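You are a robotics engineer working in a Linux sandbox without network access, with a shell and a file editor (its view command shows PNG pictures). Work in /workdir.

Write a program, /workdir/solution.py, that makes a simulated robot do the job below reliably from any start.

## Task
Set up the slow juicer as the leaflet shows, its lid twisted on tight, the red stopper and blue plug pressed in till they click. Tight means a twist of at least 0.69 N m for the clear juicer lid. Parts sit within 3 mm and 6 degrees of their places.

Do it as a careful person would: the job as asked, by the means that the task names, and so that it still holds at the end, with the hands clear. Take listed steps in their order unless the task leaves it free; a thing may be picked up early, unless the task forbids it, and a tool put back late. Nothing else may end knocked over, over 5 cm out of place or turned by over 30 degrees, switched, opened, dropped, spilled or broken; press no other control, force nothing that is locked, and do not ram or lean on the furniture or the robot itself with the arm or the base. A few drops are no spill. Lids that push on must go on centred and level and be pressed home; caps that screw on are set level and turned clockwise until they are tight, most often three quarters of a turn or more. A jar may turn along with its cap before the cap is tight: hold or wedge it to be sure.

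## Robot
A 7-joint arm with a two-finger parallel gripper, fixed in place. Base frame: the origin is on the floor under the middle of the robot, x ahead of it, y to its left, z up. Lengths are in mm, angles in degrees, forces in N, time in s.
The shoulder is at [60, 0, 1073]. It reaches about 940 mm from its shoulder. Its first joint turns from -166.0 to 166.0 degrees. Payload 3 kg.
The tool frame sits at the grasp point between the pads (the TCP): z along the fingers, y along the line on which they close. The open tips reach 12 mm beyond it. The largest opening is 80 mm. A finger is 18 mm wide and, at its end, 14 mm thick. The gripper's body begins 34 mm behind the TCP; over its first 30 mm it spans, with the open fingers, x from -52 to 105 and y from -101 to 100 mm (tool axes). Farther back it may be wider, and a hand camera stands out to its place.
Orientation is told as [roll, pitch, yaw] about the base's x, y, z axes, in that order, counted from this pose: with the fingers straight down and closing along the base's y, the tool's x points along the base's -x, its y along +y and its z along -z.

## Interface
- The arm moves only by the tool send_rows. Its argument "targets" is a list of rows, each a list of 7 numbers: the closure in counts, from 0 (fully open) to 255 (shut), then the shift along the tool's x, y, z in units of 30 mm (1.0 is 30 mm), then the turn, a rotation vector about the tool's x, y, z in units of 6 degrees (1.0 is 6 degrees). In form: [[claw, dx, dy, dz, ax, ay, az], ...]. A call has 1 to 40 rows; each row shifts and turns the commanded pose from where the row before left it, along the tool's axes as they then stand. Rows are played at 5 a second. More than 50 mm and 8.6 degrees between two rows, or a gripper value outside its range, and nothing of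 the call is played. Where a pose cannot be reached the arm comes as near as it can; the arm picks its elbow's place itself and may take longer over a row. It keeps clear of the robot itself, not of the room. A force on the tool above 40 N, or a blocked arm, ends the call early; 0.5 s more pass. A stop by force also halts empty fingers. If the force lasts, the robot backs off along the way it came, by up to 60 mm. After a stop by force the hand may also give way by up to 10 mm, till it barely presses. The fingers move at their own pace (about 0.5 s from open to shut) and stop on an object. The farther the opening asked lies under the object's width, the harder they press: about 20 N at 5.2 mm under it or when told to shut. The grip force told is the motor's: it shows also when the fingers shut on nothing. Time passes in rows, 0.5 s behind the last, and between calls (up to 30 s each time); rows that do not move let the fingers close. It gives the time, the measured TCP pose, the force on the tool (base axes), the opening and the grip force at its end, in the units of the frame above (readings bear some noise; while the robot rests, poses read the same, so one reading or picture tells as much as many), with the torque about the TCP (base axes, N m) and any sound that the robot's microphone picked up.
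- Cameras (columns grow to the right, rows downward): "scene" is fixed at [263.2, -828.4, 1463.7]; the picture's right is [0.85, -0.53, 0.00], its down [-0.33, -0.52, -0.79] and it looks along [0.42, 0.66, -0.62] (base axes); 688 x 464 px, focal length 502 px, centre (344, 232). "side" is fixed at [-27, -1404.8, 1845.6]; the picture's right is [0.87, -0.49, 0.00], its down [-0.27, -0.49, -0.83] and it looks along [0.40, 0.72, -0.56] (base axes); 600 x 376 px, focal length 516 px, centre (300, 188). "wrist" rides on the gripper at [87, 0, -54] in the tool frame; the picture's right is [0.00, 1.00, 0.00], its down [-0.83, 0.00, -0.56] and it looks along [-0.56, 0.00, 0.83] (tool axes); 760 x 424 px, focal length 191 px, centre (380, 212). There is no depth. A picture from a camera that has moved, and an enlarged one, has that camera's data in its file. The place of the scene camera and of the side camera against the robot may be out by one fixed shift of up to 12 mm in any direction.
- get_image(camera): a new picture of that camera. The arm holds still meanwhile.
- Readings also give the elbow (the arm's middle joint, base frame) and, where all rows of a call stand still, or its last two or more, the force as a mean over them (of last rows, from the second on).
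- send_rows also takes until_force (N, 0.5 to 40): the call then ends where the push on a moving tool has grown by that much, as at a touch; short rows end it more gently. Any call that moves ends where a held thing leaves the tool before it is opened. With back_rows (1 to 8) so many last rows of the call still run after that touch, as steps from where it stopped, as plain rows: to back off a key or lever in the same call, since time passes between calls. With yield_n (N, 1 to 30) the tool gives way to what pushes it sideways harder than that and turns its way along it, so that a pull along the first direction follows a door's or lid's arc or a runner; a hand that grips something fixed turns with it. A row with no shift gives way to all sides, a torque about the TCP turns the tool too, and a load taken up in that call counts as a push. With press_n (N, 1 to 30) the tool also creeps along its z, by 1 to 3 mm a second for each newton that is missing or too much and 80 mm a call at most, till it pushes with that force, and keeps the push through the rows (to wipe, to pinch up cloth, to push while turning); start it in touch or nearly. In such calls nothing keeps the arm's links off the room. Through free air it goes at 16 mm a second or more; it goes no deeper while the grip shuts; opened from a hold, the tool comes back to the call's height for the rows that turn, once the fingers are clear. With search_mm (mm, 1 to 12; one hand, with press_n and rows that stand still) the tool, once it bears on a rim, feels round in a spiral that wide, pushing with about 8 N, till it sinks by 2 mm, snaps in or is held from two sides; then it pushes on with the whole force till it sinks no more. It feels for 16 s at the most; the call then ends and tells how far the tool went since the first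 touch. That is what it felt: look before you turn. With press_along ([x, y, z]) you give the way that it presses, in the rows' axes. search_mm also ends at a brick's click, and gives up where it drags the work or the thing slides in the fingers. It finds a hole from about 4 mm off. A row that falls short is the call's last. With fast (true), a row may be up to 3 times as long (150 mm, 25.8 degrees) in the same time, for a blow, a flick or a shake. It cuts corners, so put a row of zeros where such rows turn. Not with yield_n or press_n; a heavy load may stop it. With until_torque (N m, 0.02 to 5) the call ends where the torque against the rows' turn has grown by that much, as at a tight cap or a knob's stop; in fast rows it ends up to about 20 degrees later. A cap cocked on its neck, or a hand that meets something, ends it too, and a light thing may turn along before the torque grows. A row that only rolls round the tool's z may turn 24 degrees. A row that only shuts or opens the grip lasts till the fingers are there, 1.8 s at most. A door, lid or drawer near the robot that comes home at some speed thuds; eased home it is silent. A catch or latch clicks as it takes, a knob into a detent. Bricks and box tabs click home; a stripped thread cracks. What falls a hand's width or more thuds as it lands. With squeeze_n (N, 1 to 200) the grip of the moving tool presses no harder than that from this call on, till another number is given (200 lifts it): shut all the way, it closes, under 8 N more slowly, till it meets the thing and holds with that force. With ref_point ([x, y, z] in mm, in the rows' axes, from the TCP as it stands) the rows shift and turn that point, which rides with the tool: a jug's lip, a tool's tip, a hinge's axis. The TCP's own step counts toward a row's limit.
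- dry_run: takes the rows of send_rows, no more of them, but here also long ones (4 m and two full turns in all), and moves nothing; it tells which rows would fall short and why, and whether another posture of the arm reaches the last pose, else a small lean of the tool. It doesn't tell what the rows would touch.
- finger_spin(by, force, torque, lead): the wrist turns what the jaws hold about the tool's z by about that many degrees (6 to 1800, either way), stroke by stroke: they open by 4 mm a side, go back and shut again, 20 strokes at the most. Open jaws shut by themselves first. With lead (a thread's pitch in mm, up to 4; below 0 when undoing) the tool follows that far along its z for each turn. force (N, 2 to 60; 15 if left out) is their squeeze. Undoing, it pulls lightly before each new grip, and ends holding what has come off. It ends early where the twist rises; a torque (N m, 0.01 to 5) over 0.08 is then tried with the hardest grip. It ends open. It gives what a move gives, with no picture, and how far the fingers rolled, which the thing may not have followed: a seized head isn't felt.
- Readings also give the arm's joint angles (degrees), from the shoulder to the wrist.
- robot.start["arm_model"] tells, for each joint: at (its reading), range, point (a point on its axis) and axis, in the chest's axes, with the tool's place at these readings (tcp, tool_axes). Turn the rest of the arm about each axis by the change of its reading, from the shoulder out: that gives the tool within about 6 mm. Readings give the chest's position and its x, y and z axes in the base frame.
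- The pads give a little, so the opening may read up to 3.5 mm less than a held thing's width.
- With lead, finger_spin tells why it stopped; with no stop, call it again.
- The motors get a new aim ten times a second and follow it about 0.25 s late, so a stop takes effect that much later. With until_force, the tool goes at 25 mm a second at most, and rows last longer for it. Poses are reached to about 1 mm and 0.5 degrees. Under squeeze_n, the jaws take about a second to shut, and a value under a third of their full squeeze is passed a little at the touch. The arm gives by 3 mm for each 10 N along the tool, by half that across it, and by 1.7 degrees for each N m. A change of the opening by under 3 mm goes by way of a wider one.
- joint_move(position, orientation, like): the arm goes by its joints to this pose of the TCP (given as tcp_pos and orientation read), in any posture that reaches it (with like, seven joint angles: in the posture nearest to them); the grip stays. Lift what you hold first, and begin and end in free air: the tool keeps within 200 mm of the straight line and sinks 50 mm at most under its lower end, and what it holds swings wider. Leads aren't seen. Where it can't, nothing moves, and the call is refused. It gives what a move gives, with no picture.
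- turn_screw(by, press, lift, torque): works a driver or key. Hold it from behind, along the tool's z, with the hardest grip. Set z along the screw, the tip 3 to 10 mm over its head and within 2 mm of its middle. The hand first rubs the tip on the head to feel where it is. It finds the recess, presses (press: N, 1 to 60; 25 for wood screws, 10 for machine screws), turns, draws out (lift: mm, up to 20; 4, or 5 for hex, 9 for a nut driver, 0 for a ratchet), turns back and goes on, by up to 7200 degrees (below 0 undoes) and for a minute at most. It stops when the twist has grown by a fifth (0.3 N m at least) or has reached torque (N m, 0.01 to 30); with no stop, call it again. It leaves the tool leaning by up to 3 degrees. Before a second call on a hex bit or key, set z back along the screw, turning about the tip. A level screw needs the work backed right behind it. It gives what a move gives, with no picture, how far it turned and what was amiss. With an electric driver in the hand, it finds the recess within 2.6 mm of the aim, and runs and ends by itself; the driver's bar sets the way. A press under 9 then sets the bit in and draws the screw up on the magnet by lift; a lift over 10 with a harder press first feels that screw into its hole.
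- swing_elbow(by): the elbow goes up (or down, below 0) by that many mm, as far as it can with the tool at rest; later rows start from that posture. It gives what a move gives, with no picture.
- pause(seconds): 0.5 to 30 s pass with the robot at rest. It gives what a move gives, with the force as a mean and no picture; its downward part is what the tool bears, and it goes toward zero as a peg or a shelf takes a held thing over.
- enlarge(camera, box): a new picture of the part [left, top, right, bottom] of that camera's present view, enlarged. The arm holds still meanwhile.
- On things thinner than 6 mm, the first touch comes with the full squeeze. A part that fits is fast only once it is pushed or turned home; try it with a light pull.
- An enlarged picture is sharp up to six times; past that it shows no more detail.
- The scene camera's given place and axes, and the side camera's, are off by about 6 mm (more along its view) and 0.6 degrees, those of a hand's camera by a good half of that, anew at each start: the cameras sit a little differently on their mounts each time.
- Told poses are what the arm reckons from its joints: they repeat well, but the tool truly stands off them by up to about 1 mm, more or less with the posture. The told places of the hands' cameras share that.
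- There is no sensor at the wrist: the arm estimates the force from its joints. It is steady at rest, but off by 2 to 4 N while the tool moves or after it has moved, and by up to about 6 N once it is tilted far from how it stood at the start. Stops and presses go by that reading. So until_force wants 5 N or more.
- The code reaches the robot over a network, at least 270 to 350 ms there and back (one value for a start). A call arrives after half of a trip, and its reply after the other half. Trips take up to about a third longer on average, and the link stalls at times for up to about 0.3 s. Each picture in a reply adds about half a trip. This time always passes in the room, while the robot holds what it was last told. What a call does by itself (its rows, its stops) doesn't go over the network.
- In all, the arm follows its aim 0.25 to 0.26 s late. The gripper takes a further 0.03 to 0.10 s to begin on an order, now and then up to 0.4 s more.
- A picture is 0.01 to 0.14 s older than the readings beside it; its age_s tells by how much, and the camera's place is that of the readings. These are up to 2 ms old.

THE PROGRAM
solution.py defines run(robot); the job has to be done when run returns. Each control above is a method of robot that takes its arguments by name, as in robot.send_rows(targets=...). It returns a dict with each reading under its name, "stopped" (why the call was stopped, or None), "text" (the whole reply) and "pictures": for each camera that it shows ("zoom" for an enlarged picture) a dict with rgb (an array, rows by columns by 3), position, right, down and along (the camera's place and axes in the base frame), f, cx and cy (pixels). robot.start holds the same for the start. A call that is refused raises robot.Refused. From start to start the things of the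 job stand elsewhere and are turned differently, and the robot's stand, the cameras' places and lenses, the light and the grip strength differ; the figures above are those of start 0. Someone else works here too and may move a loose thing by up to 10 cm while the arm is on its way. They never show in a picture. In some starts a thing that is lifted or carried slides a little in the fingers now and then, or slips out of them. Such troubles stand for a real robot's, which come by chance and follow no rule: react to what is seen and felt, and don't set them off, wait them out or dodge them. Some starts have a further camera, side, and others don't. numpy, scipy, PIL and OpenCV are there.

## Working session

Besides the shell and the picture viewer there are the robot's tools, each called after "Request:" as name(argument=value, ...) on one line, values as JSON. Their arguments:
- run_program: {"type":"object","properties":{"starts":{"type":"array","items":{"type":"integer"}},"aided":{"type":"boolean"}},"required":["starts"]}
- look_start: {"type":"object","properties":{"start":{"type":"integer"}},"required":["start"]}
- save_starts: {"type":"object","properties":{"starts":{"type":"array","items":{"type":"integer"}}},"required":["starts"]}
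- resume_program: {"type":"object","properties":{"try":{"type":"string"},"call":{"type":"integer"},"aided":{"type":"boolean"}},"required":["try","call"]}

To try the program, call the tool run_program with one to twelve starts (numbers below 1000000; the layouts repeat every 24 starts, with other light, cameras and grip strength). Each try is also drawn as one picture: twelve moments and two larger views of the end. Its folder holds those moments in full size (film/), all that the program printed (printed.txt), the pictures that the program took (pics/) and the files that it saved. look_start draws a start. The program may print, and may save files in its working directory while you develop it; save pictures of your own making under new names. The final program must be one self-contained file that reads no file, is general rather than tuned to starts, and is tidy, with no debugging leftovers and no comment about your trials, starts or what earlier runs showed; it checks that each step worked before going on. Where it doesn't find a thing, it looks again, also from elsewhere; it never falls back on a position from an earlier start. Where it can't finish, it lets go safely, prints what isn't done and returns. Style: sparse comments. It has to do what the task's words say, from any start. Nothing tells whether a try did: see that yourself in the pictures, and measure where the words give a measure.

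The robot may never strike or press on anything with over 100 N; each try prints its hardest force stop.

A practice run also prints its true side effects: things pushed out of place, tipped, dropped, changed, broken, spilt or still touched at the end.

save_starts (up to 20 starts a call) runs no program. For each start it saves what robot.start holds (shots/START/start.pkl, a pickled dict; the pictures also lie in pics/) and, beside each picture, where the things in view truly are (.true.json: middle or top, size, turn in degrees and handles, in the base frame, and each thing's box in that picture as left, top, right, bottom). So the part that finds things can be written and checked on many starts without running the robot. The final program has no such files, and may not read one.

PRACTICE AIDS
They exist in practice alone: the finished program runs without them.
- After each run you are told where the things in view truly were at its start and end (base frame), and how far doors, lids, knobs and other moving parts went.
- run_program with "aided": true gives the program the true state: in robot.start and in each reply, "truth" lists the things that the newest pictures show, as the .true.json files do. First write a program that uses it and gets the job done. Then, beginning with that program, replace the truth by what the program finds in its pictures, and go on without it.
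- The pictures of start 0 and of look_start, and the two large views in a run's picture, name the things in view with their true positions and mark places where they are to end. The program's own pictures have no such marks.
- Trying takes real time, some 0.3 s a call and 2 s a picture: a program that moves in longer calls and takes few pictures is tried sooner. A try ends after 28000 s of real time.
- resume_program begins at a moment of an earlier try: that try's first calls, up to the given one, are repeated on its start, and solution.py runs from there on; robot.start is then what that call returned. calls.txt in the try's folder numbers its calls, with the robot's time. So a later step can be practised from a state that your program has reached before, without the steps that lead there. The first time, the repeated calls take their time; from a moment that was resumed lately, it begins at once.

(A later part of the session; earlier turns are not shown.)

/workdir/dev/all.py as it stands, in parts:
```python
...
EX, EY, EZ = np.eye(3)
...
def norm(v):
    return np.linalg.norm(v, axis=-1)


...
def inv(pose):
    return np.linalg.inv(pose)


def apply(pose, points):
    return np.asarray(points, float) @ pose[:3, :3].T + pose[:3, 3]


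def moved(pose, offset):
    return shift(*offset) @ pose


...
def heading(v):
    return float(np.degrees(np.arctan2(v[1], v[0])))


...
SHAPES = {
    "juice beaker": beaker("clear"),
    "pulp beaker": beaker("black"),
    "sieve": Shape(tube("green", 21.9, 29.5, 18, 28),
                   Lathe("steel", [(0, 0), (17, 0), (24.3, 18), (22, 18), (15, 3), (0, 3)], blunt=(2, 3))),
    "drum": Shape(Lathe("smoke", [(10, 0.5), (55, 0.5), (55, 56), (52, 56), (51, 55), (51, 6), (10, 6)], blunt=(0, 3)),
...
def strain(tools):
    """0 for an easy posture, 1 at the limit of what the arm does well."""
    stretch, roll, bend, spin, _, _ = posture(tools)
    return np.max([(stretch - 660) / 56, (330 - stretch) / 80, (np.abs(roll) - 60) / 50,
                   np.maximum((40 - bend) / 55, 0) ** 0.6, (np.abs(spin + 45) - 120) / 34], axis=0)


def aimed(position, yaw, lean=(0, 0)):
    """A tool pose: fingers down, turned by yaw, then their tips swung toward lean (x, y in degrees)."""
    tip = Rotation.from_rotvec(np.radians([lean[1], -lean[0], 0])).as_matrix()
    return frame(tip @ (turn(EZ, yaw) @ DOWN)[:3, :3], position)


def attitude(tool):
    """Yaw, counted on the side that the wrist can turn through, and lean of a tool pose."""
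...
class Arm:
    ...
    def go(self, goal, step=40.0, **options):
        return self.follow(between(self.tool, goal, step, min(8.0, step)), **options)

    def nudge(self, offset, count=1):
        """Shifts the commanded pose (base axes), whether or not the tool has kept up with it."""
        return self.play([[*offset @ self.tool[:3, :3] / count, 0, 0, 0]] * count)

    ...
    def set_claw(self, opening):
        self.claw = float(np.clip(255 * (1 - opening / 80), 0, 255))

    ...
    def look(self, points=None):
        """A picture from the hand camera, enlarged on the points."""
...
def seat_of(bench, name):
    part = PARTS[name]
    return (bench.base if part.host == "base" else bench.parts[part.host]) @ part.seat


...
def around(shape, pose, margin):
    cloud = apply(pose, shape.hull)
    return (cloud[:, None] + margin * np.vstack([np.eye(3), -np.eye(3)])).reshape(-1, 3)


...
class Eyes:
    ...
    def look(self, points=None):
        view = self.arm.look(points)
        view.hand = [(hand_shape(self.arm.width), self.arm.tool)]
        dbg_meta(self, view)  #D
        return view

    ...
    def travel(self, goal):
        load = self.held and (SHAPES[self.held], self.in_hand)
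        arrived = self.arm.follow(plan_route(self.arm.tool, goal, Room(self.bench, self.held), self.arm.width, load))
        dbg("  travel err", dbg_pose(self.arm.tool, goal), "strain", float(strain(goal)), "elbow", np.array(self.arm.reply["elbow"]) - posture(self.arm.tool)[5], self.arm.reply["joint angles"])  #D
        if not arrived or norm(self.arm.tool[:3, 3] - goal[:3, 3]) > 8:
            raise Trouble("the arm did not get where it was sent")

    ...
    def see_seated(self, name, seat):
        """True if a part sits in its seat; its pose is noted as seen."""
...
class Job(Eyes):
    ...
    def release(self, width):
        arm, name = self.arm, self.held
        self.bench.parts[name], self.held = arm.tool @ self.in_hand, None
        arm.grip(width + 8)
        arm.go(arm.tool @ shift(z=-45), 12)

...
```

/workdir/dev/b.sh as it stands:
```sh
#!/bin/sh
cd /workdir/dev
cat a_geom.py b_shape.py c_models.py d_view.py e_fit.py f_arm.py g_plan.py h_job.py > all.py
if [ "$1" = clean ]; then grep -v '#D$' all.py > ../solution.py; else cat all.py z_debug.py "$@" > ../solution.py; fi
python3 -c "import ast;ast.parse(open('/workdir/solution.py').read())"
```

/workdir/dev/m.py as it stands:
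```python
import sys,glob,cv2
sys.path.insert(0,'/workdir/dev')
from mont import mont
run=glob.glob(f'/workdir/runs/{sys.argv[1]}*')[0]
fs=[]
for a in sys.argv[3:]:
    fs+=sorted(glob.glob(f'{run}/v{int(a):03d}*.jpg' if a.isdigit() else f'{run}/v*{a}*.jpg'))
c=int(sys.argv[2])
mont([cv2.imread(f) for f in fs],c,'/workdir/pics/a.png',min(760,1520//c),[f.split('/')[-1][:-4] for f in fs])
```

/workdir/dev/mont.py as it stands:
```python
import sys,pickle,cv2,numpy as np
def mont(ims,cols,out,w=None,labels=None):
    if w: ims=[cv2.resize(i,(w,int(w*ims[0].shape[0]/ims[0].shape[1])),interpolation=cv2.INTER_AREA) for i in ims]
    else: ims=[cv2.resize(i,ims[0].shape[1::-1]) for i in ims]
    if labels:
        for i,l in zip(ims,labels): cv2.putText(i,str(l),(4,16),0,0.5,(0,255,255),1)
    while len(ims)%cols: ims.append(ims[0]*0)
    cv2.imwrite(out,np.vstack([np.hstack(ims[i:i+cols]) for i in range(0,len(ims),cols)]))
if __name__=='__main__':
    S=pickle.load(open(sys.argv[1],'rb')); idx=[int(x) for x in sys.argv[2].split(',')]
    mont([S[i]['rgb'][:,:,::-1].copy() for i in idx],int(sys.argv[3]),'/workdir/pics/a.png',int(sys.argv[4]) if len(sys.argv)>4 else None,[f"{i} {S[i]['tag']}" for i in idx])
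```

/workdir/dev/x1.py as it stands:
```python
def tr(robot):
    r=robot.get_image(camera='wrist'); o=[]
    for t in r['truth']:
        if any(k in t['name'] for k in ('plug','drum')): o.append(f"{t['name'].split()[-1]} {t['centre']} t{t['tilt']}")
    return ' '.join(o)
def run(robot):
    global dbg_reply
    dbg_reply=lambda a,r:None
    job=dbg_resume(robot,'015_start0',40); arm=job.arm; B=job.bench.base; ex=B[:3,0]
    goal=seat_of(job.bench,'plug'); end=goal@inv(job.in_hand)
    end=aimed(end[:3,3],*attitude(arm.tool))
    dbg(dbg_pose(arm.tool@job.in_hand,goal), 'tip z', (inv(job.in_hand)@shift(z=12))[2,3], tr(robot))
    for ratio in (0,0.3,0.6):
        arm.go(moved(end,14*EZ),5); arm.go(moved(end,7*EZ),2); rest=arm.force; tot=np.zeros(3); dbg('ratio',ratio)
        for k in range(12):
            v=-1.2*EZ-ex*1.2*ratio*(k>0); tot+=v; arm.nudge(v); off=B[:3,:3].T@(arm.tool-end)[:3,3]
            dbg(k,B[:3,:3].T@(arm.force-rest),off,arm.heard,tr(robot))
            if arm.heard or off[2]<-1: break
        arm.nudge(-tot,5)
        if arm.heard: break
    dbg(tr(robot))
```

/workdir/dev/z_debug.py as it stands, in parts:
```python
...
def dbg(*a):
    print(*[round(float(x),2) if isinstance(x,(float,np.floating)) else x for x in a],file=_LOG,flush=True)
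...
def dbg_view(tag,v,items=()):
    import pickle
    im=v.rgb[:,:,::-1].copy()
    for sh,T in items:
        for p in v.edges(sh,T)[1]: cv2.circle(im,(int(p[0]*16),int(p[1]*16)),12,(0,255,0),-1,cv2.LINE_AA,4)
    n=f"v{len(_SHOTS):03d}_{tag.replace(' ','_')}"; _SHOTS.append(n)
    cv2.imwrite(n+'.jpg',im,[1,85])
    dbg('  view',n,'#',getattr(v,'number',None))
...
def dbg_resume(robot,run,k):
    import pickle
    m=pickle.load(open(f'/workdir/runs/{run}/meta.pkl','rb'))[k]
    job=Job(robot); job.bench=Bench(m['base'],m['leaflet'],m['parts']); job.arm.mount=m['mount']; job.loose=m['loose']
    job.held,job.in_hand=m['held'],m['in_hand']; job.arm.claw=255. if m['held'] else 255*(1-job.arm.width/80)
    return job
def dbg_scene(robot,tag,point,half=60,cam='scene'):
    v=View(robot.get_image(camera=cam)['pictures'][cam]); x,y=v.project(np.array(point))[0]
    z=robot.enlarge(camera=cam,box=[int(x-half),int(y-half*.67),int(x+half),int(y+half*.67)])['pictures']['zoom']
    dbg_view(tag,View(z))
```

```bash
cd /workdir/dev && sed -i 's/LOOK/40/' x1.py && ./b.sh x1.py && echo ok
```

```text
ok
```

Request:
resume_program(try="015_start0", call=129, aided=true)

```text
start 0: the program ran to its end; ended at 347 s after 83 calls; force stops 0; side effects: juicer plug is still touched; picture: runs/016_start0/film.png
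truly, at the start (base frame, mm): clear juice beaker middle [593.0, 52.0, 791.0], turned -90.0 degrees; black pulp beaker middle [660.0, -509.0, 786.0], turned 139.0 degrees; green froth sieve middle [555.0, -488.0, 776.0], turned 4.0 degrees; clear juicing drum middle [818.0, 229.0, 790.0], turned 156.0 degrees; yellow shaft seal middle [634.0, -36.0, 768.0], turned 158.0 degrees; white wiper frame middle [609.0, 342.0, 794.0], turned -111.0 degrees; gold strainer basket middle [572.0, 180.0, 800.0], turned 136.0 degrees; brown auger middle [589.0, -216.0, 805.0], turned -163.0 degrees; red hopper middle [777.0, -459.0, 783.0], turned -60.0 degrees; black pusher middle [598.0, -371.0, 801.0], turned 12.0 degrees; orange cleaning brush middle [588.0, -140.0, 818.0], turned -90.0 degrees; clear juicer lid middle [751.0, -285.0, 810.0], turned -4.0 degrees; red spout stopper middle [502.0, 41.0, 762.0], turned 159.0 degrees; blue pulp plug middle [552.0, -101.0, 774.0], turned 124.0 degrees
truly, at the end (base frame, mm): clear juice beaker middle [748.0, 32.0, 799.0], turned 119.0 degrees; black pulp beaker middle [748.0, -171.0, 799.0], turned -103.0 degrees; green froth sieve middle [748.0, 31.0, 824.0], turned 4.0 degrees; clear juicing drum middle [748.0, -69.0, 871.0], turned -90.0 degrees; yellow shaft seal middle [634.0, -36.0, 768.0], turned 158.0 degrees; white wiper frame middle [609.0, 342.0, 794.0], turned -111.0 degrees; gold strainer basket middle [572.0, 180.0, 800.0], turned 136.0 degrees; brown auger middle [589.0, -216.0, 805.0], turned -163.0 degrees; red hopper middle [777.0, -459.0, 783.0], turned -60.0 degrees; black pusher middle [598.0, -371.0, 801.0], turned 12.0 degrees; orange cleaning brush middle [588.0, -140.0, 818.0], turned -90.0 degrees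; clear juicer lid middle [751.0, -285.0, 810.0], turned -4.0 degrees; red spout stopper middle [748.0, 18.0, 888.0], turned -129.0 degrees; blue pulp plug middle [748.0, -155.0, 893.0], turned 130.0 degrees; juicer motor base middle [748.0, -70.0, 820.0], turned -90.0 degrees; beige prep board middle [688.0, -70.0, 767.0], turned -90.0 degrees
```

```bash
cd /workdir && cat runs/016_start0/log.txt | cut -c1-220
```

```text
d=[-0.5  0.8 22.2] tilt=0.3 yaw=10.3 tip z 16.34 drum [748.0, -70.0, 870.0] t0 plug [748.0, -156.0, 909.0] t1
ratio 0
0 [ 0.7  0.3 -0.3] [ 0.5 -0.2  7.7]  drum [748.0, -70.0, 870.0] t0 plug [748.0, -157.0, 894.0] t1
1 [1.5 0.4 0.7] [1.  0.  6.7]  drum [748.0, -70.0, 871.0] t2 plug [748.0, -157.0, 893.0] t1
2 [2.4 0.5 1.3] [0.8 0.  6.4]  drum [748.0, -70.0, 871.0] t1 plug [748.0, -157.0, 893.0] t1
3 [4.2 0.1 1.5] [1.8 0.2 5.1]  drum [748.0, -71.0, 873.0] t3 plug [748.0, -158.0, 892.0] t1
4 [ 3.7 -0.2  4. ] [1.9 0.4 4.3]  drum [748.0, -71.0, 873.0] t4 plug [748.0, -158.0, 891.0] t1
5 [2.8 0.8 3.6] [2.  0.4 3.6]  drum [748.0, -71.0, 874.0] t5 plug [748.0, -158.0, 890.0] t1
6 [2.9 0.4 2.3] [2.  0.5 2. ]  drum [748.0, -71.0, 876.0] t7 plug [748.0, -159.0, 888.0] t3
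7 [2.7 0.5 2.3] [2.1 0.1 1.6]  drum [748.0, -72.0, 877.0] t7 plug [748.0, -159.0, 888.0] t3
8 [4.6 0.2 2.4] [2.7 0.5 0.3]  drum [748.0, -72.0, 878.0] t9 plug [748.0, -159.0, 887.0] t3
9 [4.9 2.2 3.4] [ 2.4  0.6 -0.1]  drum [748.0, -73.0, 878.0] t9 plug [748.0, -159.0, 886.0] t4
10 [3.2 1.3 3.3] [ 2.6  0.5 -0.7]  drum [748.0, -73.0, 879.0] t10 plug [748.0, -160.0, 886.0] t5
11 [5.3 0.1 5.2] [ 2.9  0.5 -1.4]  drum [748.0, -73.0, 880.0] t11 plug [748.0, -160.0, 885.0] t5
ratio 0.3
0 [ 0.  -0.6  0.8] [ 0.2 -0.2  7.7]  drum [748.0, -69.0, 870.0] t0 plug [748.0, -156.0, 894.0] t1
1 [ 0.6 -1.   4.2] [-0.  -0.2  7. ]  drum [748.0, -69.0, 870.0] t0 plug [748.0, -156.0, 894.0] t1
2 [ 2.4 -0.4  3.5] [-0.3  0.   6.2]  drum [748.0, -69.0, 870.0] t1 plug [748.0, -156.0, 893.0] t1
3 [ 2.6 -2.2  4.3] [-0.3  0.1  5.7]  drum [748.0, -69.0, 871.0] t1 plug [748.0, -156.0, 892.0] t0
4 [ 2.6 -2.7  5.4] [-0.2  0.   5.1]  drum [748.0, -69.0, 871.0] t1 plug [748.0, -156.0, 892.0] t0
5 [ 3.4 -2.1  5.1] [-0.6  0.3  3.6]  drum [748.0, -69.0, 872.0] t3 plug [748.0, -156.0, 890.0] t4
6 [ 3.7 -3.4  6.6] [-0.5  0.4  3.2]  drum [748.0, -70.0, 873.0] t3 plug [748.0, -156.0, 890.0] t5
7 [ 2.6 -1.7  7.7] [-0.4  0.2  2.5]  drum [748.0, -70.0, 874.0] t4 plug [748.0, -156.0, 889.0] t6
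8 [ 4.9 -2.8  7.6] [-0.9  0.3  2. ]  drum [748.0, -70.0, 874.0] t4 plug [748.0, -156.0, 889.0] t8
9 [ 4.7 -2.7  8. ] [-1.5  0.4  1.2]  drum [748.0, -70.0, 874.0] t4 plug [748.0, -156.0, 888.0] t9
10 [ 6.6 -2.8 12.6] [-1.3  0.6  0.7]  drum [748.0, -70.0, 875.0] t5 plug [749.0, -156.0, 888.0] t9
11 [ 7.2 -1.1 13.2] [-1.   0.5  0.7]  drum [748.0, -70.0, 875.0] t5 plug [749.0, -156.0, 888.0] t9
ratio 0.6
0 [ 1.4  0.9 -0.6] [1.9 0.3 7.6]  drum [748.0, -69.0, 871.0] t1 plug [748.0, -157.0, 894.0] t6
1 [3.3 0.7 0.1] [1.7 0.2 6.2]  drum [748.0, -69.0, 870.0] t0 plug [748.0, -157.0, 893.0] t6
2 [3.8 0.2 2.2] [ 1.  -0.3  6.3]  drum [748.0, -68.0, 870.0] t0 plug [748.0, -156.0, 893.0] t6
3 [5.5 0.4 4.7] [ 0.9 -0.4  6.3]  drum [748.0, -68.0, 870.0] t0 plug [748.0, -156.0, 893.0] t6
4 [ 5.7 -0.2  6.8] [ 0.5 -0.1  6. ]  drum [748.0, -68.0, 870.0] t0 plug [748.0, -156.0, 893.0] t5
5 [ 5.5 -1.5  7.3] [-0.2  0.   5.7]  drum [748.0, -68.0, 870.0] t0 plug [748.0, -156.0, 892.0] t3
6 [ 4.7 -2.5  7.8] [-1.   0.   4.9]  drum [748.0, -68.0, 871.0] t1 plug [748.0, -155.0, 891.0] t1
7 [3.9 0.1 8.7] [-2.   0.6  3.3]  drum [748.0, -69.0, 871.0] t1 plug [748.0, -155.0, 890.0] t6
8 [ 5.  -0.1  9.7] [-2.8  0.7  2.5]  drum [748.0, -69.0, 872.0] t2 plug [749.0, -155.0, 889.0] t8
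9 [ 4.1  0.6 10.1] [-3.   0.6  2. ]  drum [748.0, -69.0, 872.0] t2 plug [748.0, -154.0, 889.0] t9
10 [ 7.6 -2.2 11.7] [-2.8  0.5  1.8]  drum [748.0, -69.0, 872.0] t2 plug [749.0, -154.0, 889.0] t9
11 [ 6.9 -1.7 14.2] [-2.9  0.5  1.8]  drum [748.0, -69.0, 872.0] t2 plug [749.0, -154.0, 889.0] t9
drum [748.0, -69.0, 871.0] t1 plug [748.0, -155.0, 893.0] t2
```

```bash
cd /workdir/dev && cat > x1.py <<'E'
def tr(robot):
    r=robot.get_image(camera='wrist'); o=[]
    for t in r['truth']:
        if any(k in t['name'] for k in ('plug','drum')): o.append(f"{t['name'].split()[-1]} {t['centre']} t{t['tilt']}")
    return ' '.join(o)
def run(robot):
    global dbg_reply
    dbg_reply=lambda a,r:None
    job=dbg_resume(robot,'015_start0',40); arm=job.arm; B=job.bench.base; ex=B[:3,0]
    goal=seat_of(job.bench,'plug'); end=goal@inv(job.in_hand)
    end=aimed(end[:3,3],*attitude(arm.tool))
    arm.go(moved(end,14*EZ),5); arm.go(moved(end,7*EZ),2); rest=arm.force
    arm.nudge(-3*EZ-ex*1.5,3); dbg('set',B[:3,:3].T@(arm.force-rest),B[:3,:3].T@(arm.tool-end)[:3,3],tr(robot))
    arm.nudge(ex*1.5,1)
    job.release(24); dbg('released',tr(robot))
    job.see_seated('plug',moved(goal,5*EZ))
    drum=job.bench.parts['drum']; top=apply(goal,24*EZ); opts=[]
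    for side in (-1,1):
        rim=apply(drum,(53*np.cos(np.radians(75)),side*53*np.sin(np.radians(75)),58))
        for flip in (-90,90):
            P=aimed((top+rim)/2+12*EZ,heading(rim-top)+flip); opts.append((float(strain(P)),P,norm(rim-top)-14))
    dbg([o[0] for o in opts])
    _,P,w=min(opts,key=lambda o:o[0]); arm.set_claw(w)
    job.travel(moved(P,25*EZ)); v=job.look(around(SHAPES['drum'],drum,20)); dbg_view('above',v,[(SHAPES['drum'],drum)])
    arm.go(moved(P,9*EZ),5); rest=arm.force; arm.heard=''
    for k in range(16):
        arm.nudge(-1.2*EZ); dbg(k,B[:3,:3].T@(arm.force-rest),B[:3,:3].T@(arm.tool-P)[:3,3],arm.heard,tr(robot))
        if arm.force[2]-rest[2]>17: break
    dbg_scene(robot,'press',top)
    arm.go(moved(P,40*EZ),5)
    dbg(tr(robot)); job.see_seated('plug',goal)
E
./b.sh x1.py
```

```text
(no output)
```

Request:
resume_program(try="015_start0", call=129, aided=true)

```text
start 0: the program ran to its end; ended at 320 s after 49 calls; force stops 0; side effects: none; picture: runs/017_start0/film.png
truly, at the start (base frame, mm): clear juice beaker middle [593.0, 52.0, 791.0], turned -90.0 degrees; black pulp beaker middle [660.0, -509.0, 786.0], turned 139.0 degrees; green froth sieve middle [555.0, -488.0, 776.0], turned 4.0 degrees; clear juicing drum middle [818.0, 229.0, 790.0], turned 156.0 degrees; yellow shaft seal middle [634.0, -36.0, 768.0], turned 158.0 degrees; white wiper frame middle [609.0, 342.0, 794.0], turned -111.0 degrees; gold strainer basket middle [572.0, 180.0, 800.0], turned 136.0 degrees; brown auger middle [589.0, -216.0, 805.0], turned -163.0 degrees; red hopper middle [777.0, -459.0, 783.0], turned -60.0 degrees; black pusher middle [598.0, -371.0, 801.0], turned 12.0 degrees; orange cleaning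 brush middle [588.0, -140.0, 818.0], turned -90.0 degrees; clear juicer lid middle [751.0, -285.0, 810.0], turned -4.0 degrees; red spout stopper middle [502.0, 41.0, 762.0], turned 159.0 degrees; blue pulp plug middle [552.0, -101.0, 774.0], turned 124.0 degrees
truly, at the end (base frame, mm): clear juice beaker middle [748.0, 31.0, 799.0], turned 119.0 degrees; black pulp beaker middle [748.0, -172.0, 799.0], turned -103.0 degrees; green froth sieve middle [748.0, 31.0, 824.0], turned 4.0 degrees; clear juicing drum middle [749.0, -69.0, 870.0], turned -90.0 degrees; yellow shaft seal middle [634.0, -36.0, 768.0], turned 158.0 degrees; white wiper frame middle [609.0, 342.0, 794.0], turned -111.0 degrees; gold strainer basket middle [572.0, 180.0, 800.0], turned 136.0 degrees; brown auger middle [589.0, -216.0, 805.0], turned -163.0 degrees; red hopper middle [777.0, -459.0, 783.0], turned -60.0 degrees; black pusher middle [598.0, -371.0, 801.0], turned 12.0 degrees; orange cleaning brush middle [588.0, -140.0, 818.0], turned -90.0 degrees; clear juicer lid middle [751.0, -285.0, 810.0], turned -4.0 degrees; blue pulp plug middle [749.0, -155.0, 888.0], turned 133.0 degrees; juicer motor base middle [748.0, -70.0, 820.0], turned -90.0 degrees; beige prep board middle [688.0, -70.0, 767.0], turned -90.0 degrees; juicer leaflet middle [1024.0, -318.0, 883.0], turned -79.0 degrees
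```

```bash
cd /workdir && cat runs/017_start0/log.txt | cut -c1-220
```

```text
set [ 2.2 -0.4  2.5] [-0.1  0.   6.8] drum [748.0, -69.0, 870.0] t0 plug [748.0, -156.0, 893.0] t1
released drum [748.0, -69.0, 870.0] t0 plug [748.0, -155.0, 893.0] t2
  seated plug 1.29 [1.] d=[-0.6  0.3  0.8] tilt=2.3 yaw=0.0
  view v000_plug_seated # 0
[0.0, 1.7620466523635097, 0.0, 0.0]
  travel err d=[-0.5 -0.3 -0.6] tilt=0.1 yaw=0.2 strain 0.0 elbow [-1.1 -5.3  0.1] [-12.5, 29.6, 2.5, 97.0, -1.4, 53.4, -44.0]
  view v001_above # 1
0 [-0.   2.   1.3] [-0.7 -0.3  8.5]  drum [748.0, -69.0, 870.0] t0 plug [748.0, -155.0, 893.0] t2
1 [0.9 2.3 0.7] [-0.9 -0.3  7.3]  drum [748.0, -69.0, 870.0] t0 plug [748.0, -155.0, 893.0] t2
2 [ 0.3  1.6 -0.6] [-0.9 -0.2  6.2]  drum [748.0, -69.0, 870.0] t0 plug [748.0, -155.0, 893.0] t2
3 [1.2 1.1 4.2] [-0.3  0.2  5.6]  drum [748.0, -69.0, 871.0] t1 plug [748.0, -156.0, 893.0] t2
4 [1.2 0.3 4.4] [0.5 0.2 4.8]  drum [748.0, -69.0, 871.0] t1 plug [748.0, -157.0, 893.0] t1
5 [2.  1.1 4.9] [0.6 0.  4.4]  drum [748.0, -70.0, 871.0] t2 plug [748.0, -157.0, 892.0] t1
6 [2.3 0.8 5.6] [0.6 0.  4. ]  drum [748.0, -70.0, 872.0] t2 plug [748.0, -157.0, 892.0] t1
7 [3.8 1.  4.8] [1.3 0.4 2.6]  drum [748.0, -70.0, 874.0] t4 plug [748.0, -158.0, 891.0] t2
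8 [ 3.2 -1.9  6.7] [1.4 0.5 2.4]  drum [748.0, -70.0, 874.0] t4 plug [749.0, -158.0, 890.0] t1
9 [ 3.  -1.9  9.2] [1.5 0.5 2.2]  drum [748.0, -70.0, 874.0] t4 plug [749.0, -158.0, 890.0] t1
10 [ 2.8 -2.7 10.3] [1.3 0.4 1.9]  drum [748.0, -70.0, 874.0] t4 plug [749.0, -158.0, 890.0] t1
11 [ 2.1 -3.9 12.9] [1.2 0.5 1.6]  drum [748.0, -70.0, 874.0] t4 plug [749.0, -158.0, 890.0] t1
12 [ 2.  -2.  13.1] [ 0.6  0.  -0.1]  drum [748.0, -70.0, 873.0] t3 plug [749.0, -157.0, 888.0] t1
13 [ 2.1 -2.4 12.7] [ 0.7  0.2 -0.3] snap drum [748.0, -70.0, 873.0] t3 plug [749.0, -157.0, 888.0] t1
14 [ 1.7 -3.8 14.9] [ 0.7  0.3 -0.6] snap drum [748.0, -70.0, 873.0] t3 plug [749.0, -157.0, 887.0] t1
15 [ 1.3 -3.6 16.1] [ 0.6  0.5 -0.6] snap drum [748.0, -70.0, 873.0] t3 plug [749.0, -157.0, 887.0] t0
  view v002_press # None
drum [749.0, -69.0, 870.0] t0 plug [749.0, -155.0, 888.0] t2
  seated plug 1.34 [1.] d=[-0.7  0.3  1.4] tilt=1.5 yaw=-0.0
  view v003_plug_seated # 2
```

```bash
cd /workdir && python3 dev/m.py 017_start0 2 0 1 2 3
```

```text
(no output)
```

View /workdir/pics/a.png

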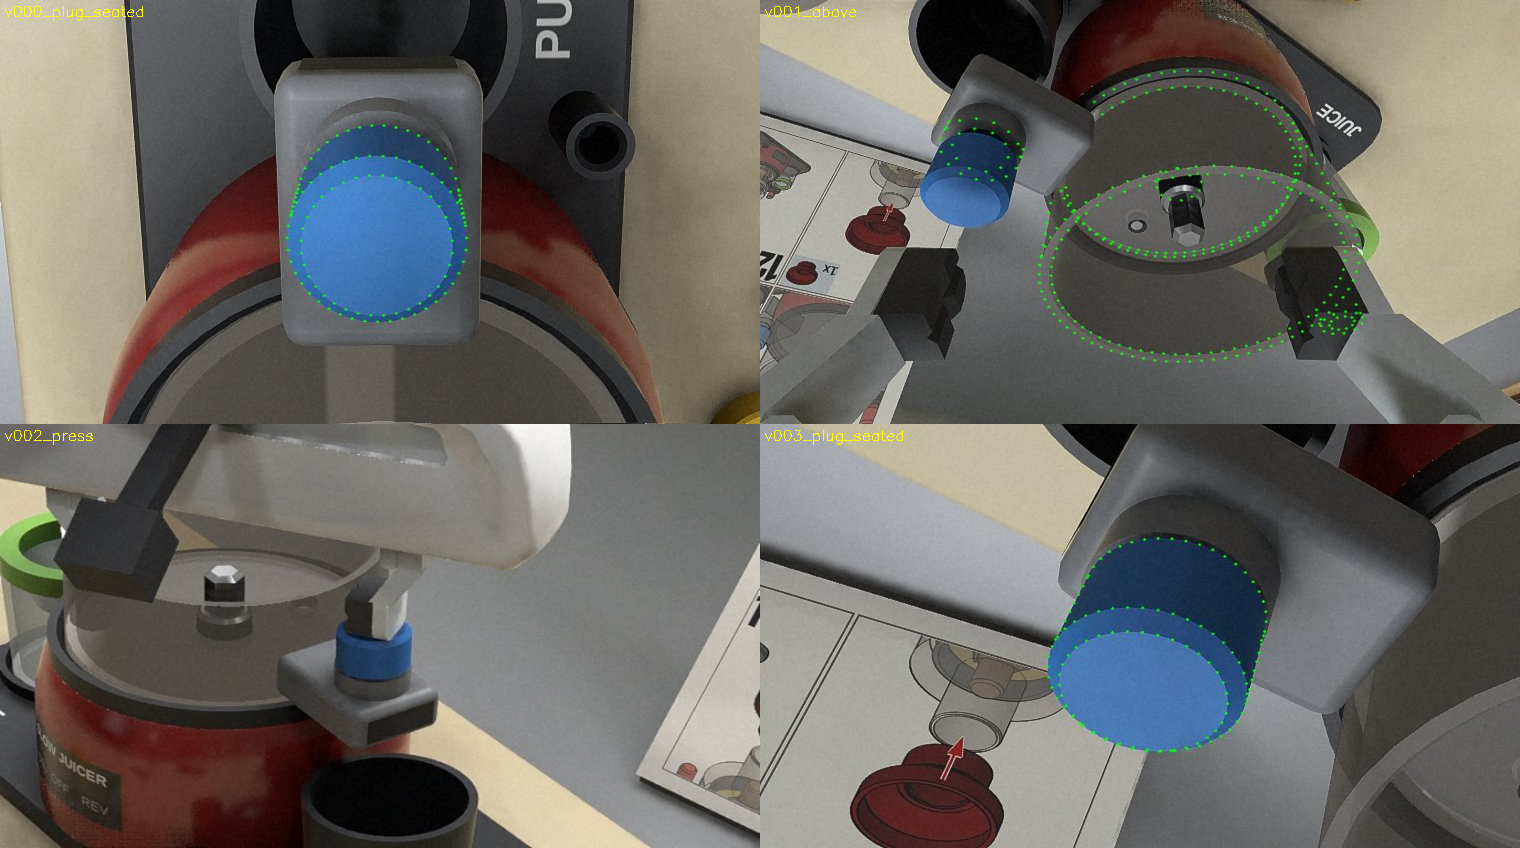

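```bash
cd /workdir; grep -n "MOVE brush" runs/015_start0/log.txt | head; awk '/MOVE brush/{f=1} f' runs/015_start0/log.txt | grep -v "^    \. " | grep -v "travel err" | cut -c1-200 | head -90
```

```text
637:MOVE brush True 6.25 45.0 30 t 744.8
668:MOVE brush True 6.5 45.0 30 t 780.6
702:MOVE brush True 6.49 45.0 30 t 831.1
750:MOVE brush True 6.54 45.0 30 t 905.2
784:MOVE brush True 6.48 45.0 30 t 945.9
838:MOVE brush True 15.15 80.0 30 t 1041.5
862:MOVE brush True 5.89 45.0 30 t 1071.2
877:MOVE brush True 15.32 80.0 30 t 1090.9
944:MOVE brush True 6.53 45.0 30 t 1229.3
MOVE brush True 6.25 45.0 30 t 744.8
  confirm brush [1.6] [0.9] d=[-0. -0. -0.] tilt=1.4 yaw=-0.0
  view v070_brush # 93
  confirm brush [1.7 1.5] [0.9 0.8] d=[-0. -0.  0.] tilt=1.1 yaw=-0.0
  view v071_brush # 94
  grasp err d=[0.4 0.2 0.8] tilt=0.2 yaw=0.1
  in hand 0.47 0.5 [0.8] tool [ 3.2  0.2 -2.8] d=[ 4.2  0.5 -0.3] tilt=3.2 yaw=-0.0 
  host 0.36 [0.7] d=[0.4 0.  0. ] tilt=0.0 yaw=-0.0
  view v072_brush_hover # 95
  down d=[-0.4  0.2  1.6] tilt=0.2 yaw=0.1
  seated brush 1.46 [0.8] d=[ 3.4 -0.   1.6] tilt=1.0 yaw=-0.0
  view v073_brush_seated # 96
  seated again brush 1.46 1.18 d=[ 3.4 -0.   1.6] tilt=1.0 yaw=-0.0
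    check brush 1.3 0.91
MOVE brush True 6.5 45.0 30 t 780.6
  confirm brush [1.5] [1.] d=[2.4 2.1 2.9] tilt=0.9 yaw=-0.0
  view v074_brush # 98
  confirm brush [1.3 1.2] [1. 1.] d=[ 1.2 -0.6 -1.8] tilt=3.3 yaw=-0.0
  view v075_brush # 99
  grasp err d=[-0.6 -0.2  0.3] tilt=0.1 yaw=0.1
  in hand 0.48 0.49 [0.8] tool [-1.3  0.9  0.8] d=[-1.3 -1.1  0.4] tilt=0.9 yaw=-0.0 
  host 0.34 [0.8] d=[0.4 0.  0. ] tilt=0.0 yaw=-0.1
  view v076_brush_hover # 100
  down d=[ 0.3  0.6 28.3] tilt=0.1 yaw=-0.1
  searched d=[ 1.1 -1.   0.2] tilt=0.4 yaw=-1.1
  seated brush 1.49 [0.9] d=[3.1 0.8 1.8] tilt=0.9 yaw=0.0
  view v077_brush_seated # 101
  seated again brush 1.49 1.49 d=[3.1 0.8 1.8] tilt=0.9 yaw=0.0
    check brush 1.32 0.91
MOVE brush True 6.49 45.0 30 t 831.1
  confirm brush [1.5] [1.] d=[1.7 1.  3.1] tilt=0.7 yaw=0.0
  view v078_brush # 103
  confirm brush [1.1 1.1] [1. 1.] d=[ 3.9  0.2 -1.5] tilt=6.8 yaw=-0.0
  view v079_brush # 104
  grasp err d=[-1.  -0.7 -0.3] tilt=0.2 yaw=0.2
  in hand 0.4 0.47 [0.8] tool [ 0.6  0.5 -0.3] d=[ 0.7 -0.3 -0.2] tilt=0.9 yaw=0.0 
  host 0.36 [0.7] d=[0.3 0.  0. ] tilt=0.0 yaw=-0.0
  view v080_brush_hover # 105
  down d=[ 0.7  0.5 27.9] tilt=0.2 yaw=-0.1
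  searched d=[ 0.5 -0.4 25. ] tilt=0.1 yaw=-1.0
  in hand 0.45 0.51 [0.7] tool [-0.5  0.4 -1.8] d=[ 1.  -0.2  1.6] tilt=0.7 yaw=0.0 
  host 0.39 [0.8] d=[ 0.2 -0.   0. ] tilt=0.0 yaw=-0.0
  view v081_brush_hover # 106
  down d=[ 0.3  1.  26.7] tilt=0.4 yaw=0.2
  searched d=[ 4.3  2.1 -1.3] tilt=0.4 yaw=-0.2
  seated brush 1.38 [0.8] d=[2.8 0.3 1.5] tilt=1.0 yaw=-0.0
  view v082_brush_seated # 107
  seated again brush 1.38 1.53 d=[2.8 0.3 1.5] tilt=1.0 yaw=-0.0
    check brush 1.41 0.95
MOVE brush True 6.54 45.0 30 t 905.2
  confirm brush [1.7] [0.9] d=[-0.1  1.   3.4] tilt=3.2 yaw=0.0
  view v083_brush # 109
  confirm brush [1.5 1.7] [0.9 0.8] d=[-3.1 -0.8 -2.7] tilt=2.0 yaw=-0.0
  view v084_brush # 110
  grasp err d=[-0.3 -0.6 -0.8] tilt=0.2 yaw=0.0
  in hand 0.45 0.39 [0.7] tool [ 2.1  0.6 -3.3] d=[3.9 0.1 0.8] tilt=2.6 yaw=0.0 
  host 0.34 [0.7] d=[ 0.3 -0.   0. ] tilt=0.0 yaw=-0.1
  view v085_brush_hover # 111
  down d=[1.6 0.6 9. ] tilt=0.0 yaw=-0.1
  searched d=[3.3 1.7 1.1] tilt=1.5 yaw=0.1
  seated brush 1.39 [0.8] d=[4.2 0.5 1.6] tilt=0.7 yaw=-0.0
  view v086_brush_seated # 112
  seated again brush 1.39 1.17 d=[4.2 0.5 1.6] tilt=0.7 yaw=-0.0
    check brush 1.11 0.92
MOVE brush True 6.48 45.0 30 t 945.9
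  confirm brush [1.8] [0.9] d=[-1.6  0.2  3.8] tilt=4.8 yaw=-0.0
  view v087_brush # 114
  confirm brush [1.6 1.1] [0.9 0.8] d=[ 1.1 -0.  -1.5] tilt=2.9 yaw=-0.0
  view v088_brush # 115
  grasp err d=[0.6 0.8 0.3] tilt=0.3 yaw=-0.1
  in hand 0.47 0.43 [0.8] tool [ 2.6 -1.1 -2.5] d=[ 3.3  1.7 -0.1] tilt=2.5 yaw=-0.0 
  host 0.36 [0.7] d=[0.3 0.  0. ] tilt=0.0 yaw=-0.0
  view v089_brush_hover # 116
  down d=[ 0.6 -0.3 29.2] tilt=0.2 yaw=-0.1
  searched d=[ 0.5 -0.3 24.9] tilt=0.2 yaw=0.4
  in hand 0.44 0.36 [0.8] tool [ 1.1  1.2 -1.4] d=[ 1.9 -0.9  0.2] tilt=1.5 yaw=0.0 
  host 0.35 [0.8] d=[0.2 0.1 0. ] tilt=0.0 yaw=0.0
  view v090_brush_hover # 117
  down d=[-0.4  1.3 24.2] tilt=0.5 yaw=-0.4
  searched d=[-0.2  0.9 17.8] tilt=0.5 yaw=0.1
  in hand 0.24 0.39 [0.8] tool [ -4.1   1.3 -12. ] d=[ 6.4 -0.2 11. ] tilt=11.6 yaw=-0.3 SLID
  in hand 0.54 0.58 [0.8] tool [-2.3 -0.3  3.7] d=[-4.3 -0.5  0.2] tilt=3.3 yaw=-0.0 
    check brush 0.88 1.0
MOVE brush True 15.15 80.0 30 t 1041.5
  confirm brush [0.7] [1.] d=[ 9.7 -1.8  1.1] tilt=3.1 yaw=0.1
  view v091_brush # 121
  confirm brush [0.9 0.8] [1. 1.] d=[-6.7  0.  -4.3] tilt=4.1 yaw=0.0
  view v092_brush # 122
  grasp err d=[ 0.4 -0.8 -0. ] tilt=0.3 yaw=-0.0
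TROUBLE the brush is not in the fingers t 1058.0
```

```bash
cd /workdir && cat dev/b_shape.py dev/s.py
```

```text
# ---------------------------------------------------------------- solids

# hue, saturation, and brightness relative to the bright part of the picture
COLOURS = {
    "red": ((-20, 13), (0.42, 2), (-1, 9)),
    "orange": ((14, 35), (0.64, 2), (0.3, 9)),
    "brown": ((8, 34), (0.27, 0.8), (-1, 0.8)),
    "gold": ((28, 54), (0.55, 2), (-1, 1.1)),
    "yellow": ((36, 62), (0.5, 2), (0.3, 9)),
    "green": ((68, 130), (0.35, 2), (-1, 9)),
    "blue": ((195, 235), (0.38, 2), (-1, 9)),
    "black": (None, (-1, 0.42), (-1, 0.58)),
    "grey": (None, (-1, 0.2), (0.25, 9)),
    "white": (None, (-1, 0.22), (0.5, 9)),
    "clear": (None, (-1, 0.23), (0.46, 9)),
    "smoke": (None, (-1, 0.4), (0.22, 9)),
}


class Lathe:
    """A body of revolution; the outline (r, z) is closed and runs outward along the bottom first."""

    def __init__(self, colour, outline, at=(0, 0), blunt=()):
        self.colour, self.at = colour, np.array([*at, 0.0])
        self.solid = colour not in ("clear", "smoke")
        self.a = np.array(outline, float)
        self.b = np.roll(self.a, -1, 0)
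        self.along = unit(self.b - self.a)
        self.length = norm(self.b - self.a)
        self.out = np.c_[self.along[:, 1], -self.along[:, 0]]
        self.faces = np.flatnonzero(self.a[:, 0] + self.b[:, 0] > 0)
        self.corners = [i for i in range(len(self.a)) if self.a[i, 0] > 0 and i not in blunt]

    def creases(self, step):
        """Points, tangents and outward normals of the circular edges."""
        for i in self.corners:
            r, z = self.a[i]
            radial = ring(1, int(np.clip(2 * np.pi * r / step, 10, 90)))
            nr, nz = unit(self.out[i] + self.out[i - 1])
            yield self.at + r * radial + z * EZ, np.cross(EZ, radial), nr * radial + nz * EZ

    def outlines(self, eye, step):
        eye = eye - self.at
        for i in self.faces:
            (nr, nz), (r, z) = self.out[i], self.a[i]
            count = int(self.length[i] / step + 0.4)
            cos = (nr * r - nz * (eye[2] - z)) / (nr * norm(eye[:2]) + 1e-9)
            if nr < 0.1 or abs(cos) > 0.98 or not count:
                continue
            rz = self.a[i] + np.outer((np.arange(count) + 0.5) / count, self.b[i] - self.a[i])
            for side in (-1, 1):
                phi = np.arctan2(eye[1], eye[0]) + side * np.arccos(cos)
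                basis = np.array([[np.cos(phi), np.sin(phi), 0], EZ])
                both = np.tile([self.along[i] @ basis, self.out[i] @ basis], (count, 1, 1))
                yield self.at + rz @ basis, both[:, 0], both[:, 1]

    def skin(self, step):
        for i in self.faces:
            count = max(1, int(self.length[i] / step + 0.5))
            for s in (np.arange(count) + 0.5) / count:
                r, z = self.a[i] + s * (self.b[i] - self.a[i])
                radial = ring(1, max(3, int(2 * np.pi * r / step)))
                yield self.at + r * radial + z * EZ, self.out[i, 0] * radial + self.out[i, 1] * EZ

    def hides(self, points, eye):
        p, d, f = points - self.at, eye - points, self.faces
        nr, nz = self.out[f].T
        k = (self.out[f] * self.a[f]).sum(1) - p[:, 2:] * nz
        m = d[:, 2:] * nz
        qa = nr ** 2 * (d[:, :2] ** 2).sum(1)[:, None] - m ** 2
        qb = nr ** 2 * (p[:, :2] * d[:, :2]).sum(1)[:, None] + k * m
        qc = nr ** 2 * (p[:, :2] ** 2).sum(1)[:, None] - k ** 2
        root = np.sqrt(np.maximum(qb ** 2 - qa * qc, 0))
        hit = np.zeros(len(p), bool)
        for sign in (-1, 1):
            t = (sign * root - qb) / np.where(np.abs(qa) < 1e-9, 1e-9, qa)
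            dr = np.hypot(p[:, :1] + t * d[:, :1], p[:, 1:2] + t * d[:, 1:2]) - self.a[f, 0]
            dz = p[:, 2:] + t * d[:, 2:] - self.a[f, 1]
            s = dr * self.along[f, 0] + dz * self.along[f, 1]
            on = (np.abs(dr * nr + dz * nz) < 0.02) & (s >= 0) & (s <= self.length[f])
            hit |= (on & (t > 0) & (t < 1)).any(1)
        return hit

    def distance(self, points):
        p = points - self.at
        r, z = np.hypot(p[:, :1], p[:, 1:2]), p[:, 2:]
        f = self.faces
        dr, dz = r - self.a[f, 0], z - self.a[f, 1]
        s = np.clip(dr * self.along[f, 0] + dz * self.along[f, 1], 0, self.length[f])
        gap = np.hypot(dr - s * self.along[f, 0], dz - s * self.along[f, 1]).min(1)
        spans = (z > self.a[f, 1]) != (z > self.b[f, 1])
        outside_of = (dr * self.along[f, 1] - dz * self.along[f, 0]) * self.along[f, 1] < 0
        return np.where((spans & outside_of).sum(1) % 2, -gap, gap)


class Block:
    """A box; only a box with sharp edges lends them to a fit."""

    def __init__(self, colour, low, high, pose=None, sharp=False):
        self.colour, self.sharp, self.solid = colour, sharp, True
        self.half = np.abs(np.subtract(high, low)) / 2
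        self.pose = (np.eye(4) if pose is None else pose) @ shift(*np.add(low, high) / 2)
        self.back = inv(self.pose)

    def creases(self, step):
        for axis in range(3 if self.sharp else 0):
            count = int(2 * self.half[axis] / step)
            for signs in ((1, 1), (1, -1), (-1, 1), (-1, -1)):
                out = np.tile(np.insert(signs, axis, 0), (count, 1))
                p = out * self.half
                p[:, axis] = ((np.arange(count) + 0.5) / max(count, 1) * 2 - 1) * self.half[axis]
                rot = self.pose[:3, :3]
                yield apply(self.pose, p), np.tile(rot[:, axis], (count, 1)), unit(out) @ rot.T

    def outlines(self, eye, step):
        return ()

    def skin(self, step):
        counts = np.maximum(1, 2 * self.half / step + 0.5).astype(int)
        for axis in range(3):
            for side in (-1, 1):
                ticks = [(np.arange(n) + 0.5) / n * 2 - 1 for n in counts]
                ticks[axis] = [side]
                p = np.stack(np.meshgrid(*ticks), -1).reshape(-1, 3) * self.half
                yield apply(self.pose, p), np.tile(side * self.pose[:3, axis], (len(p), 1))

    def hides(self, points, eye):
        p = apply(self.back, points)
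        d = apply(self.back, eye) - p + 1e-9
        t0, t1 = (-self.half - p) / d, (self.half - p) / d
        return np.maximum(np.minimum(t0, t1).max(1), 0) < np.minimum(np.maximum(t0, t1).min(1), 1)

    def distance(self, points):
        q = np.abs(apply(self.back, points)) - self.half
        return norm(np.maximum(q, 0)) + np.minimum(q.max(1), 0)


class Wire:
    """A thin edge along a path, such as a rib or the outline of a plate."""
    solid, colour = False, None

    def __init__(self, path):
        self.path = np.array(path, float)

    def creases(self, step):
        run = np.r_[0, np.cumsum(norm(np.diff(self.path, axis=0)))]
        s = np.arange(step / 2, run[-1], step)
        p, q = (np.stack([np.interp(s + ds, run, c) for c in self.path.T], 1) for ds in (0, 0.1))
        yield p, unit(q - p), np.tile(EZ, (len(p), 1))

    def outlines(self, eye, step):
        return ()

    def skin(self, step):
        return ()

    def distance(self, points):
        return np.full(len(points), np.inf)


class Shape:
    """A rigid thing made of solids, with its origin at the middle of its foot.

    The solids are round about the axis; marks are not, and repeat after period degrees.
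    """

    def __init__(self, *solids, marks=(), period=0, lying=90, step=None):
        self.solids, self.period, self.lying = solids + tuple(marks), period, lying
        cloud = np.vstack([p for s in self.solids for p, *_ in (*s.skin(6), *s.creases(6))])
        self.height, self.radius = cloud[:, 2].max(), norm(cloud[:, :2]).max()
        self.middle = self.height / 2 * EZ
        self.size = norm(cloud - self.middle).max()
        self.step = step or min(self.size / 9, 5)
        self.fixed = [c for s in self.solids for c in s.creases(self.step)]
        patches = [(p, n, s.colour) for s in self.solids for p, n in s.skin(1.4 * self.step)]
        self.cloud = np.vstack([c[0] for c in patches + self.fixed])
        self.hull = self.cloud[ConvexHull(self.cloud).vertices]
        patches = [p for p in patches if p[2] in COLOURS]
        if patches:
            order = np.random.default_rng(0).permutation(sum(len(p[0]) for p in patches))[:500]
            self.skin, self.normals = (np.vstack([p[i] for p in patches])[order] for i in (0, 1))
            self.colours = np.concatenate([[c] * len(p) for p, _, c in patches])[order]
            self.main_colour = max(sorted(set(self.colours)), key=list(self.colours).count)
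        self.core = Shape(*solids, lying=lying) if marks else self
        self.marks = Marks(self, *marks) if marks else None

    def hides(self, points, eye):
        hidden = np.zeros(len(points), bool)
        for solid in self.solids:
            if solid.solid:
                hidden |= solid.hides(points, eye)
        return hidden

    def edges(self, eye):
        """Points and tangents of the edges seen from a point."""
        parts = self.fixed + [c for s in self.solids for c in s.outlines(eye, self.step)]
        points, tangents, normals = (np.vstack([c[i] for c in parts]) for i in range(3))
        seen = ~self.hides(points + 0.25 * normals, eye)
        return points[seen], tangents[seen]

    def patches(self, eye, most):
        """Points of the surface seen from a point, and their colours."""
        index = np.flatnonzero((unit(eye - self.skin) * self.normals).sum(1) > 0.3)[:2 * most]
        index = index[~self.hides(self.skin[index] + 0.25 * self.normals[index], eye)][:most]
        return self.skin[index], self.colours[index]

    def distance(self, points):
        return np.min([s.distance(points) for s in self.solids], axis=0)


class Marks(Shape):
    """Only the marks of a shape, hidden by the whole of it."""

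    def __init__(self, whole, *marks):
        super().__init__(*marks, step=3)
        self.hides = whole.hides


import sys,glob,re
def summary(run):
    L=[l.rstrip() for l in open(run+'/log.txt')]
    out=[]; cur=''
    for l in L:
        s=re.sub(r'\s+',' ',l.strip())
        if l.startswith('    . '):
            m=re.search(r'\| (.*)',s); x=m.group(1) if m else ''
            if 'stopped' in x and 'as much as was asked' not in x and 'torque' not in x and 'it sank' not in x or 'heard' in x and 'snap' not in x or 'short' in x: out.append('!'+s.split()[1]+' '+x[:130])
            continue
        if s.startswith('MOVE'):
            m=re.match(r'MOVE (.*) (True|False) (\S+) (\S+)',s); cur=m.group(1)
            out.append(('' if m.group(2)=='True' else '*')+cur[:5])
        elif s.startswith(('TROUBLE','not found','seated again','searched','base guess')): out.append('['+s[:90]+']')
        elif s.startswith('twist'): out.append('['+s+']')
        elif s.startswith('click'): out.append('['+' '.join(s.split()[:5])+']')
        elif 'SLID' in s: out.append('['+s+']')
        elif s.startswith('locate') and cur: out.append('['+s+']')
    g=[float(m.group(1)) for l in L for m in [re.search(r' w \S+ (\S+) \|',l)] if m]
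    print(run.split('/')[-1],'grip',max(g),' '.join(out).replace(' d=',' ').replace('tilt=','t').replace('yaw=','y'),'|',open(run+'/printed.txt').read()[-400:].strip())
if '-v' in sys.argv:
    k=sys.argv.index('-v'); run=glob.glob(f'/workdir/runs/{sys.argv[1]}*')[0]; t0,t1=map(float,sys.argv[k+1:k+3]); t=0
    for l in open(run+'/log.txt'):
        s=re.sub(r'\s+',' ',l.strip())
        if l.startswith('    . '):
            t=float(s.split()[1]); s=re.sub(r' T \[.*?\]','',s).replace('; the commanded pose now lies on the row\'s line, as far along as the tool got','').replace('the force on the tool changed by as much as was asked','force')
            s=re.sub(r'mean force: \[.*?\]','',s)
            if '-r' not in sys.argv: continue
        if t0<=t<=t1 and not s.startswith('check') : print(s[:230])
else:
    for a in sys.argv[1:]:
        for run in sorted(glob.glob(f'/workdir/runs/{a}*')): summary(run)
```

```bash
cd /workdir && python3 dev/m.py 015_start0 2 70 71 72 73 76 77; ls runs/015_start0/pics | head -5; cat dev/c.py dev/t20.py dev/calib0.py
```

```text
000_scene.json
000_scene.png
000_side.json
000_side.png
000_wrist.json
import sys,glob,re,pickle
run=glob.glob(f'/workdir/runs/{sys.argv[1]}*')[0]; meta=pickle.load(open(run+'/meta.pkl','rb'))
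calls=[l.split() for l in open(run+'/calls.txt')]; calls=[c for c in calls if c[0].isdigit()]
zooms=[c for c in calls if c[-1]=='enlarge']
for l in open(run+'/log.txt'):
    m=re.match(r'  view (\S+) # (\d+)',l)
    if m and re.search(sys.argv[2],m.group(1)): print(m.group(1),'look',m.group(2),'call',zooms[int(m.group(2))][:2])
from calib0 import *
exec(open('g_plan.py').read())
src=open('t14.py').read(); exec(src[src.index('def guess'):src.index('for s in map')])
np.set_printoptions(precision=1)
s,name=18,'plug'
th,B=truth(s); bench=Bench(B,pickle.load(open('leaf.pkl','rb'))[s]); loose=list(PARTS)
for n in PARTS:
    if n in th: bench.parts[n]=guess(n,th[n],B)
for n in PARTS:
    if n==name: break
    bench.parts[n]=seat_of(bench,n); loose.remove(n)
room=Room(bench,name); spots=open_spots(bench,name)
print([(inv(B)@s)[:3,3] for s in spots])
for pose in laid_down(name,spots):
    then=bench.changed({name:pose}); print(plan_move(bench,name,[pose]).cost,plan_move(then,name).cost,plan_move(then,name,spots).cost)
for h in holds(name):
    a=angle(h.pose[:3,2],-EZ)
    if 40<a<95:
        c=drop_costs(room,name,h,seat_of(bench,name),True); c2=drop_costs(room,name,h,spots[0],False)
        picks=pose@SPINS@h.pose
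        print(round(a),h.pose[:3,3],round(h.pose[2,0],1),'seat',c.min().round(1),'park',c2.min().round(1),'pick',room.cost(picks,24,32,ways_in(picks)).min().round(1))
import sys,pickle
for f in ['a_geom','b_shape','c_models','d_view','e_fit','f_arm']: exec(open(f'/workdir/dev/{f}.py').read())
np.set_printoptions(precision=2,suppress=True,linewidth=200)
from mont import mont
def draw(v,items,col=(0,255,0),scale=1):
    im=cv2.resize(v.rgb[:,:,::-1],None,fx=scale,fy=scale,interpolation=cv2.INTER_CUBIC)
    for sh,T in items:
        _,px,n,_=v.edges(sh,T)
        for p in (px+.5)*scale-.5: cv2.circle(im,(int(p[0]*16),int(p[1]*16)),12,col,-1,cv2.LINE_AA,4)
    return im
NAMES={'clear juice beaker':'juice beaker','black pulp beaker':'pulp beaker','green froth sieve':'sieve','clear juicing drum':'drum','yellow shaft seal':'seal','white wiper frame':'wiper','gold strainer basket':'strainer','brown auger':'auger','red hopper':'hopper','black pusher':'pusher','orange cleaning brush':'brush','clear juicer lid':'lid','red spout stopper':'stopper','blue pulp plug':'plug'}
import json,glob
def truth(s):
    th={}
    for f in glob.glob(f'/workdir/shots/{s}/pics/*.true.json'):
        for t in json.load(open(f))['things']: th[NAMES.get(t['name'],t['name'])]=t
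    b=th['brush']; B=shift(*b['centre'][:2],762)@turn(EZ,b['yaw'])@shift(-70,160,0)
    return th,B
```

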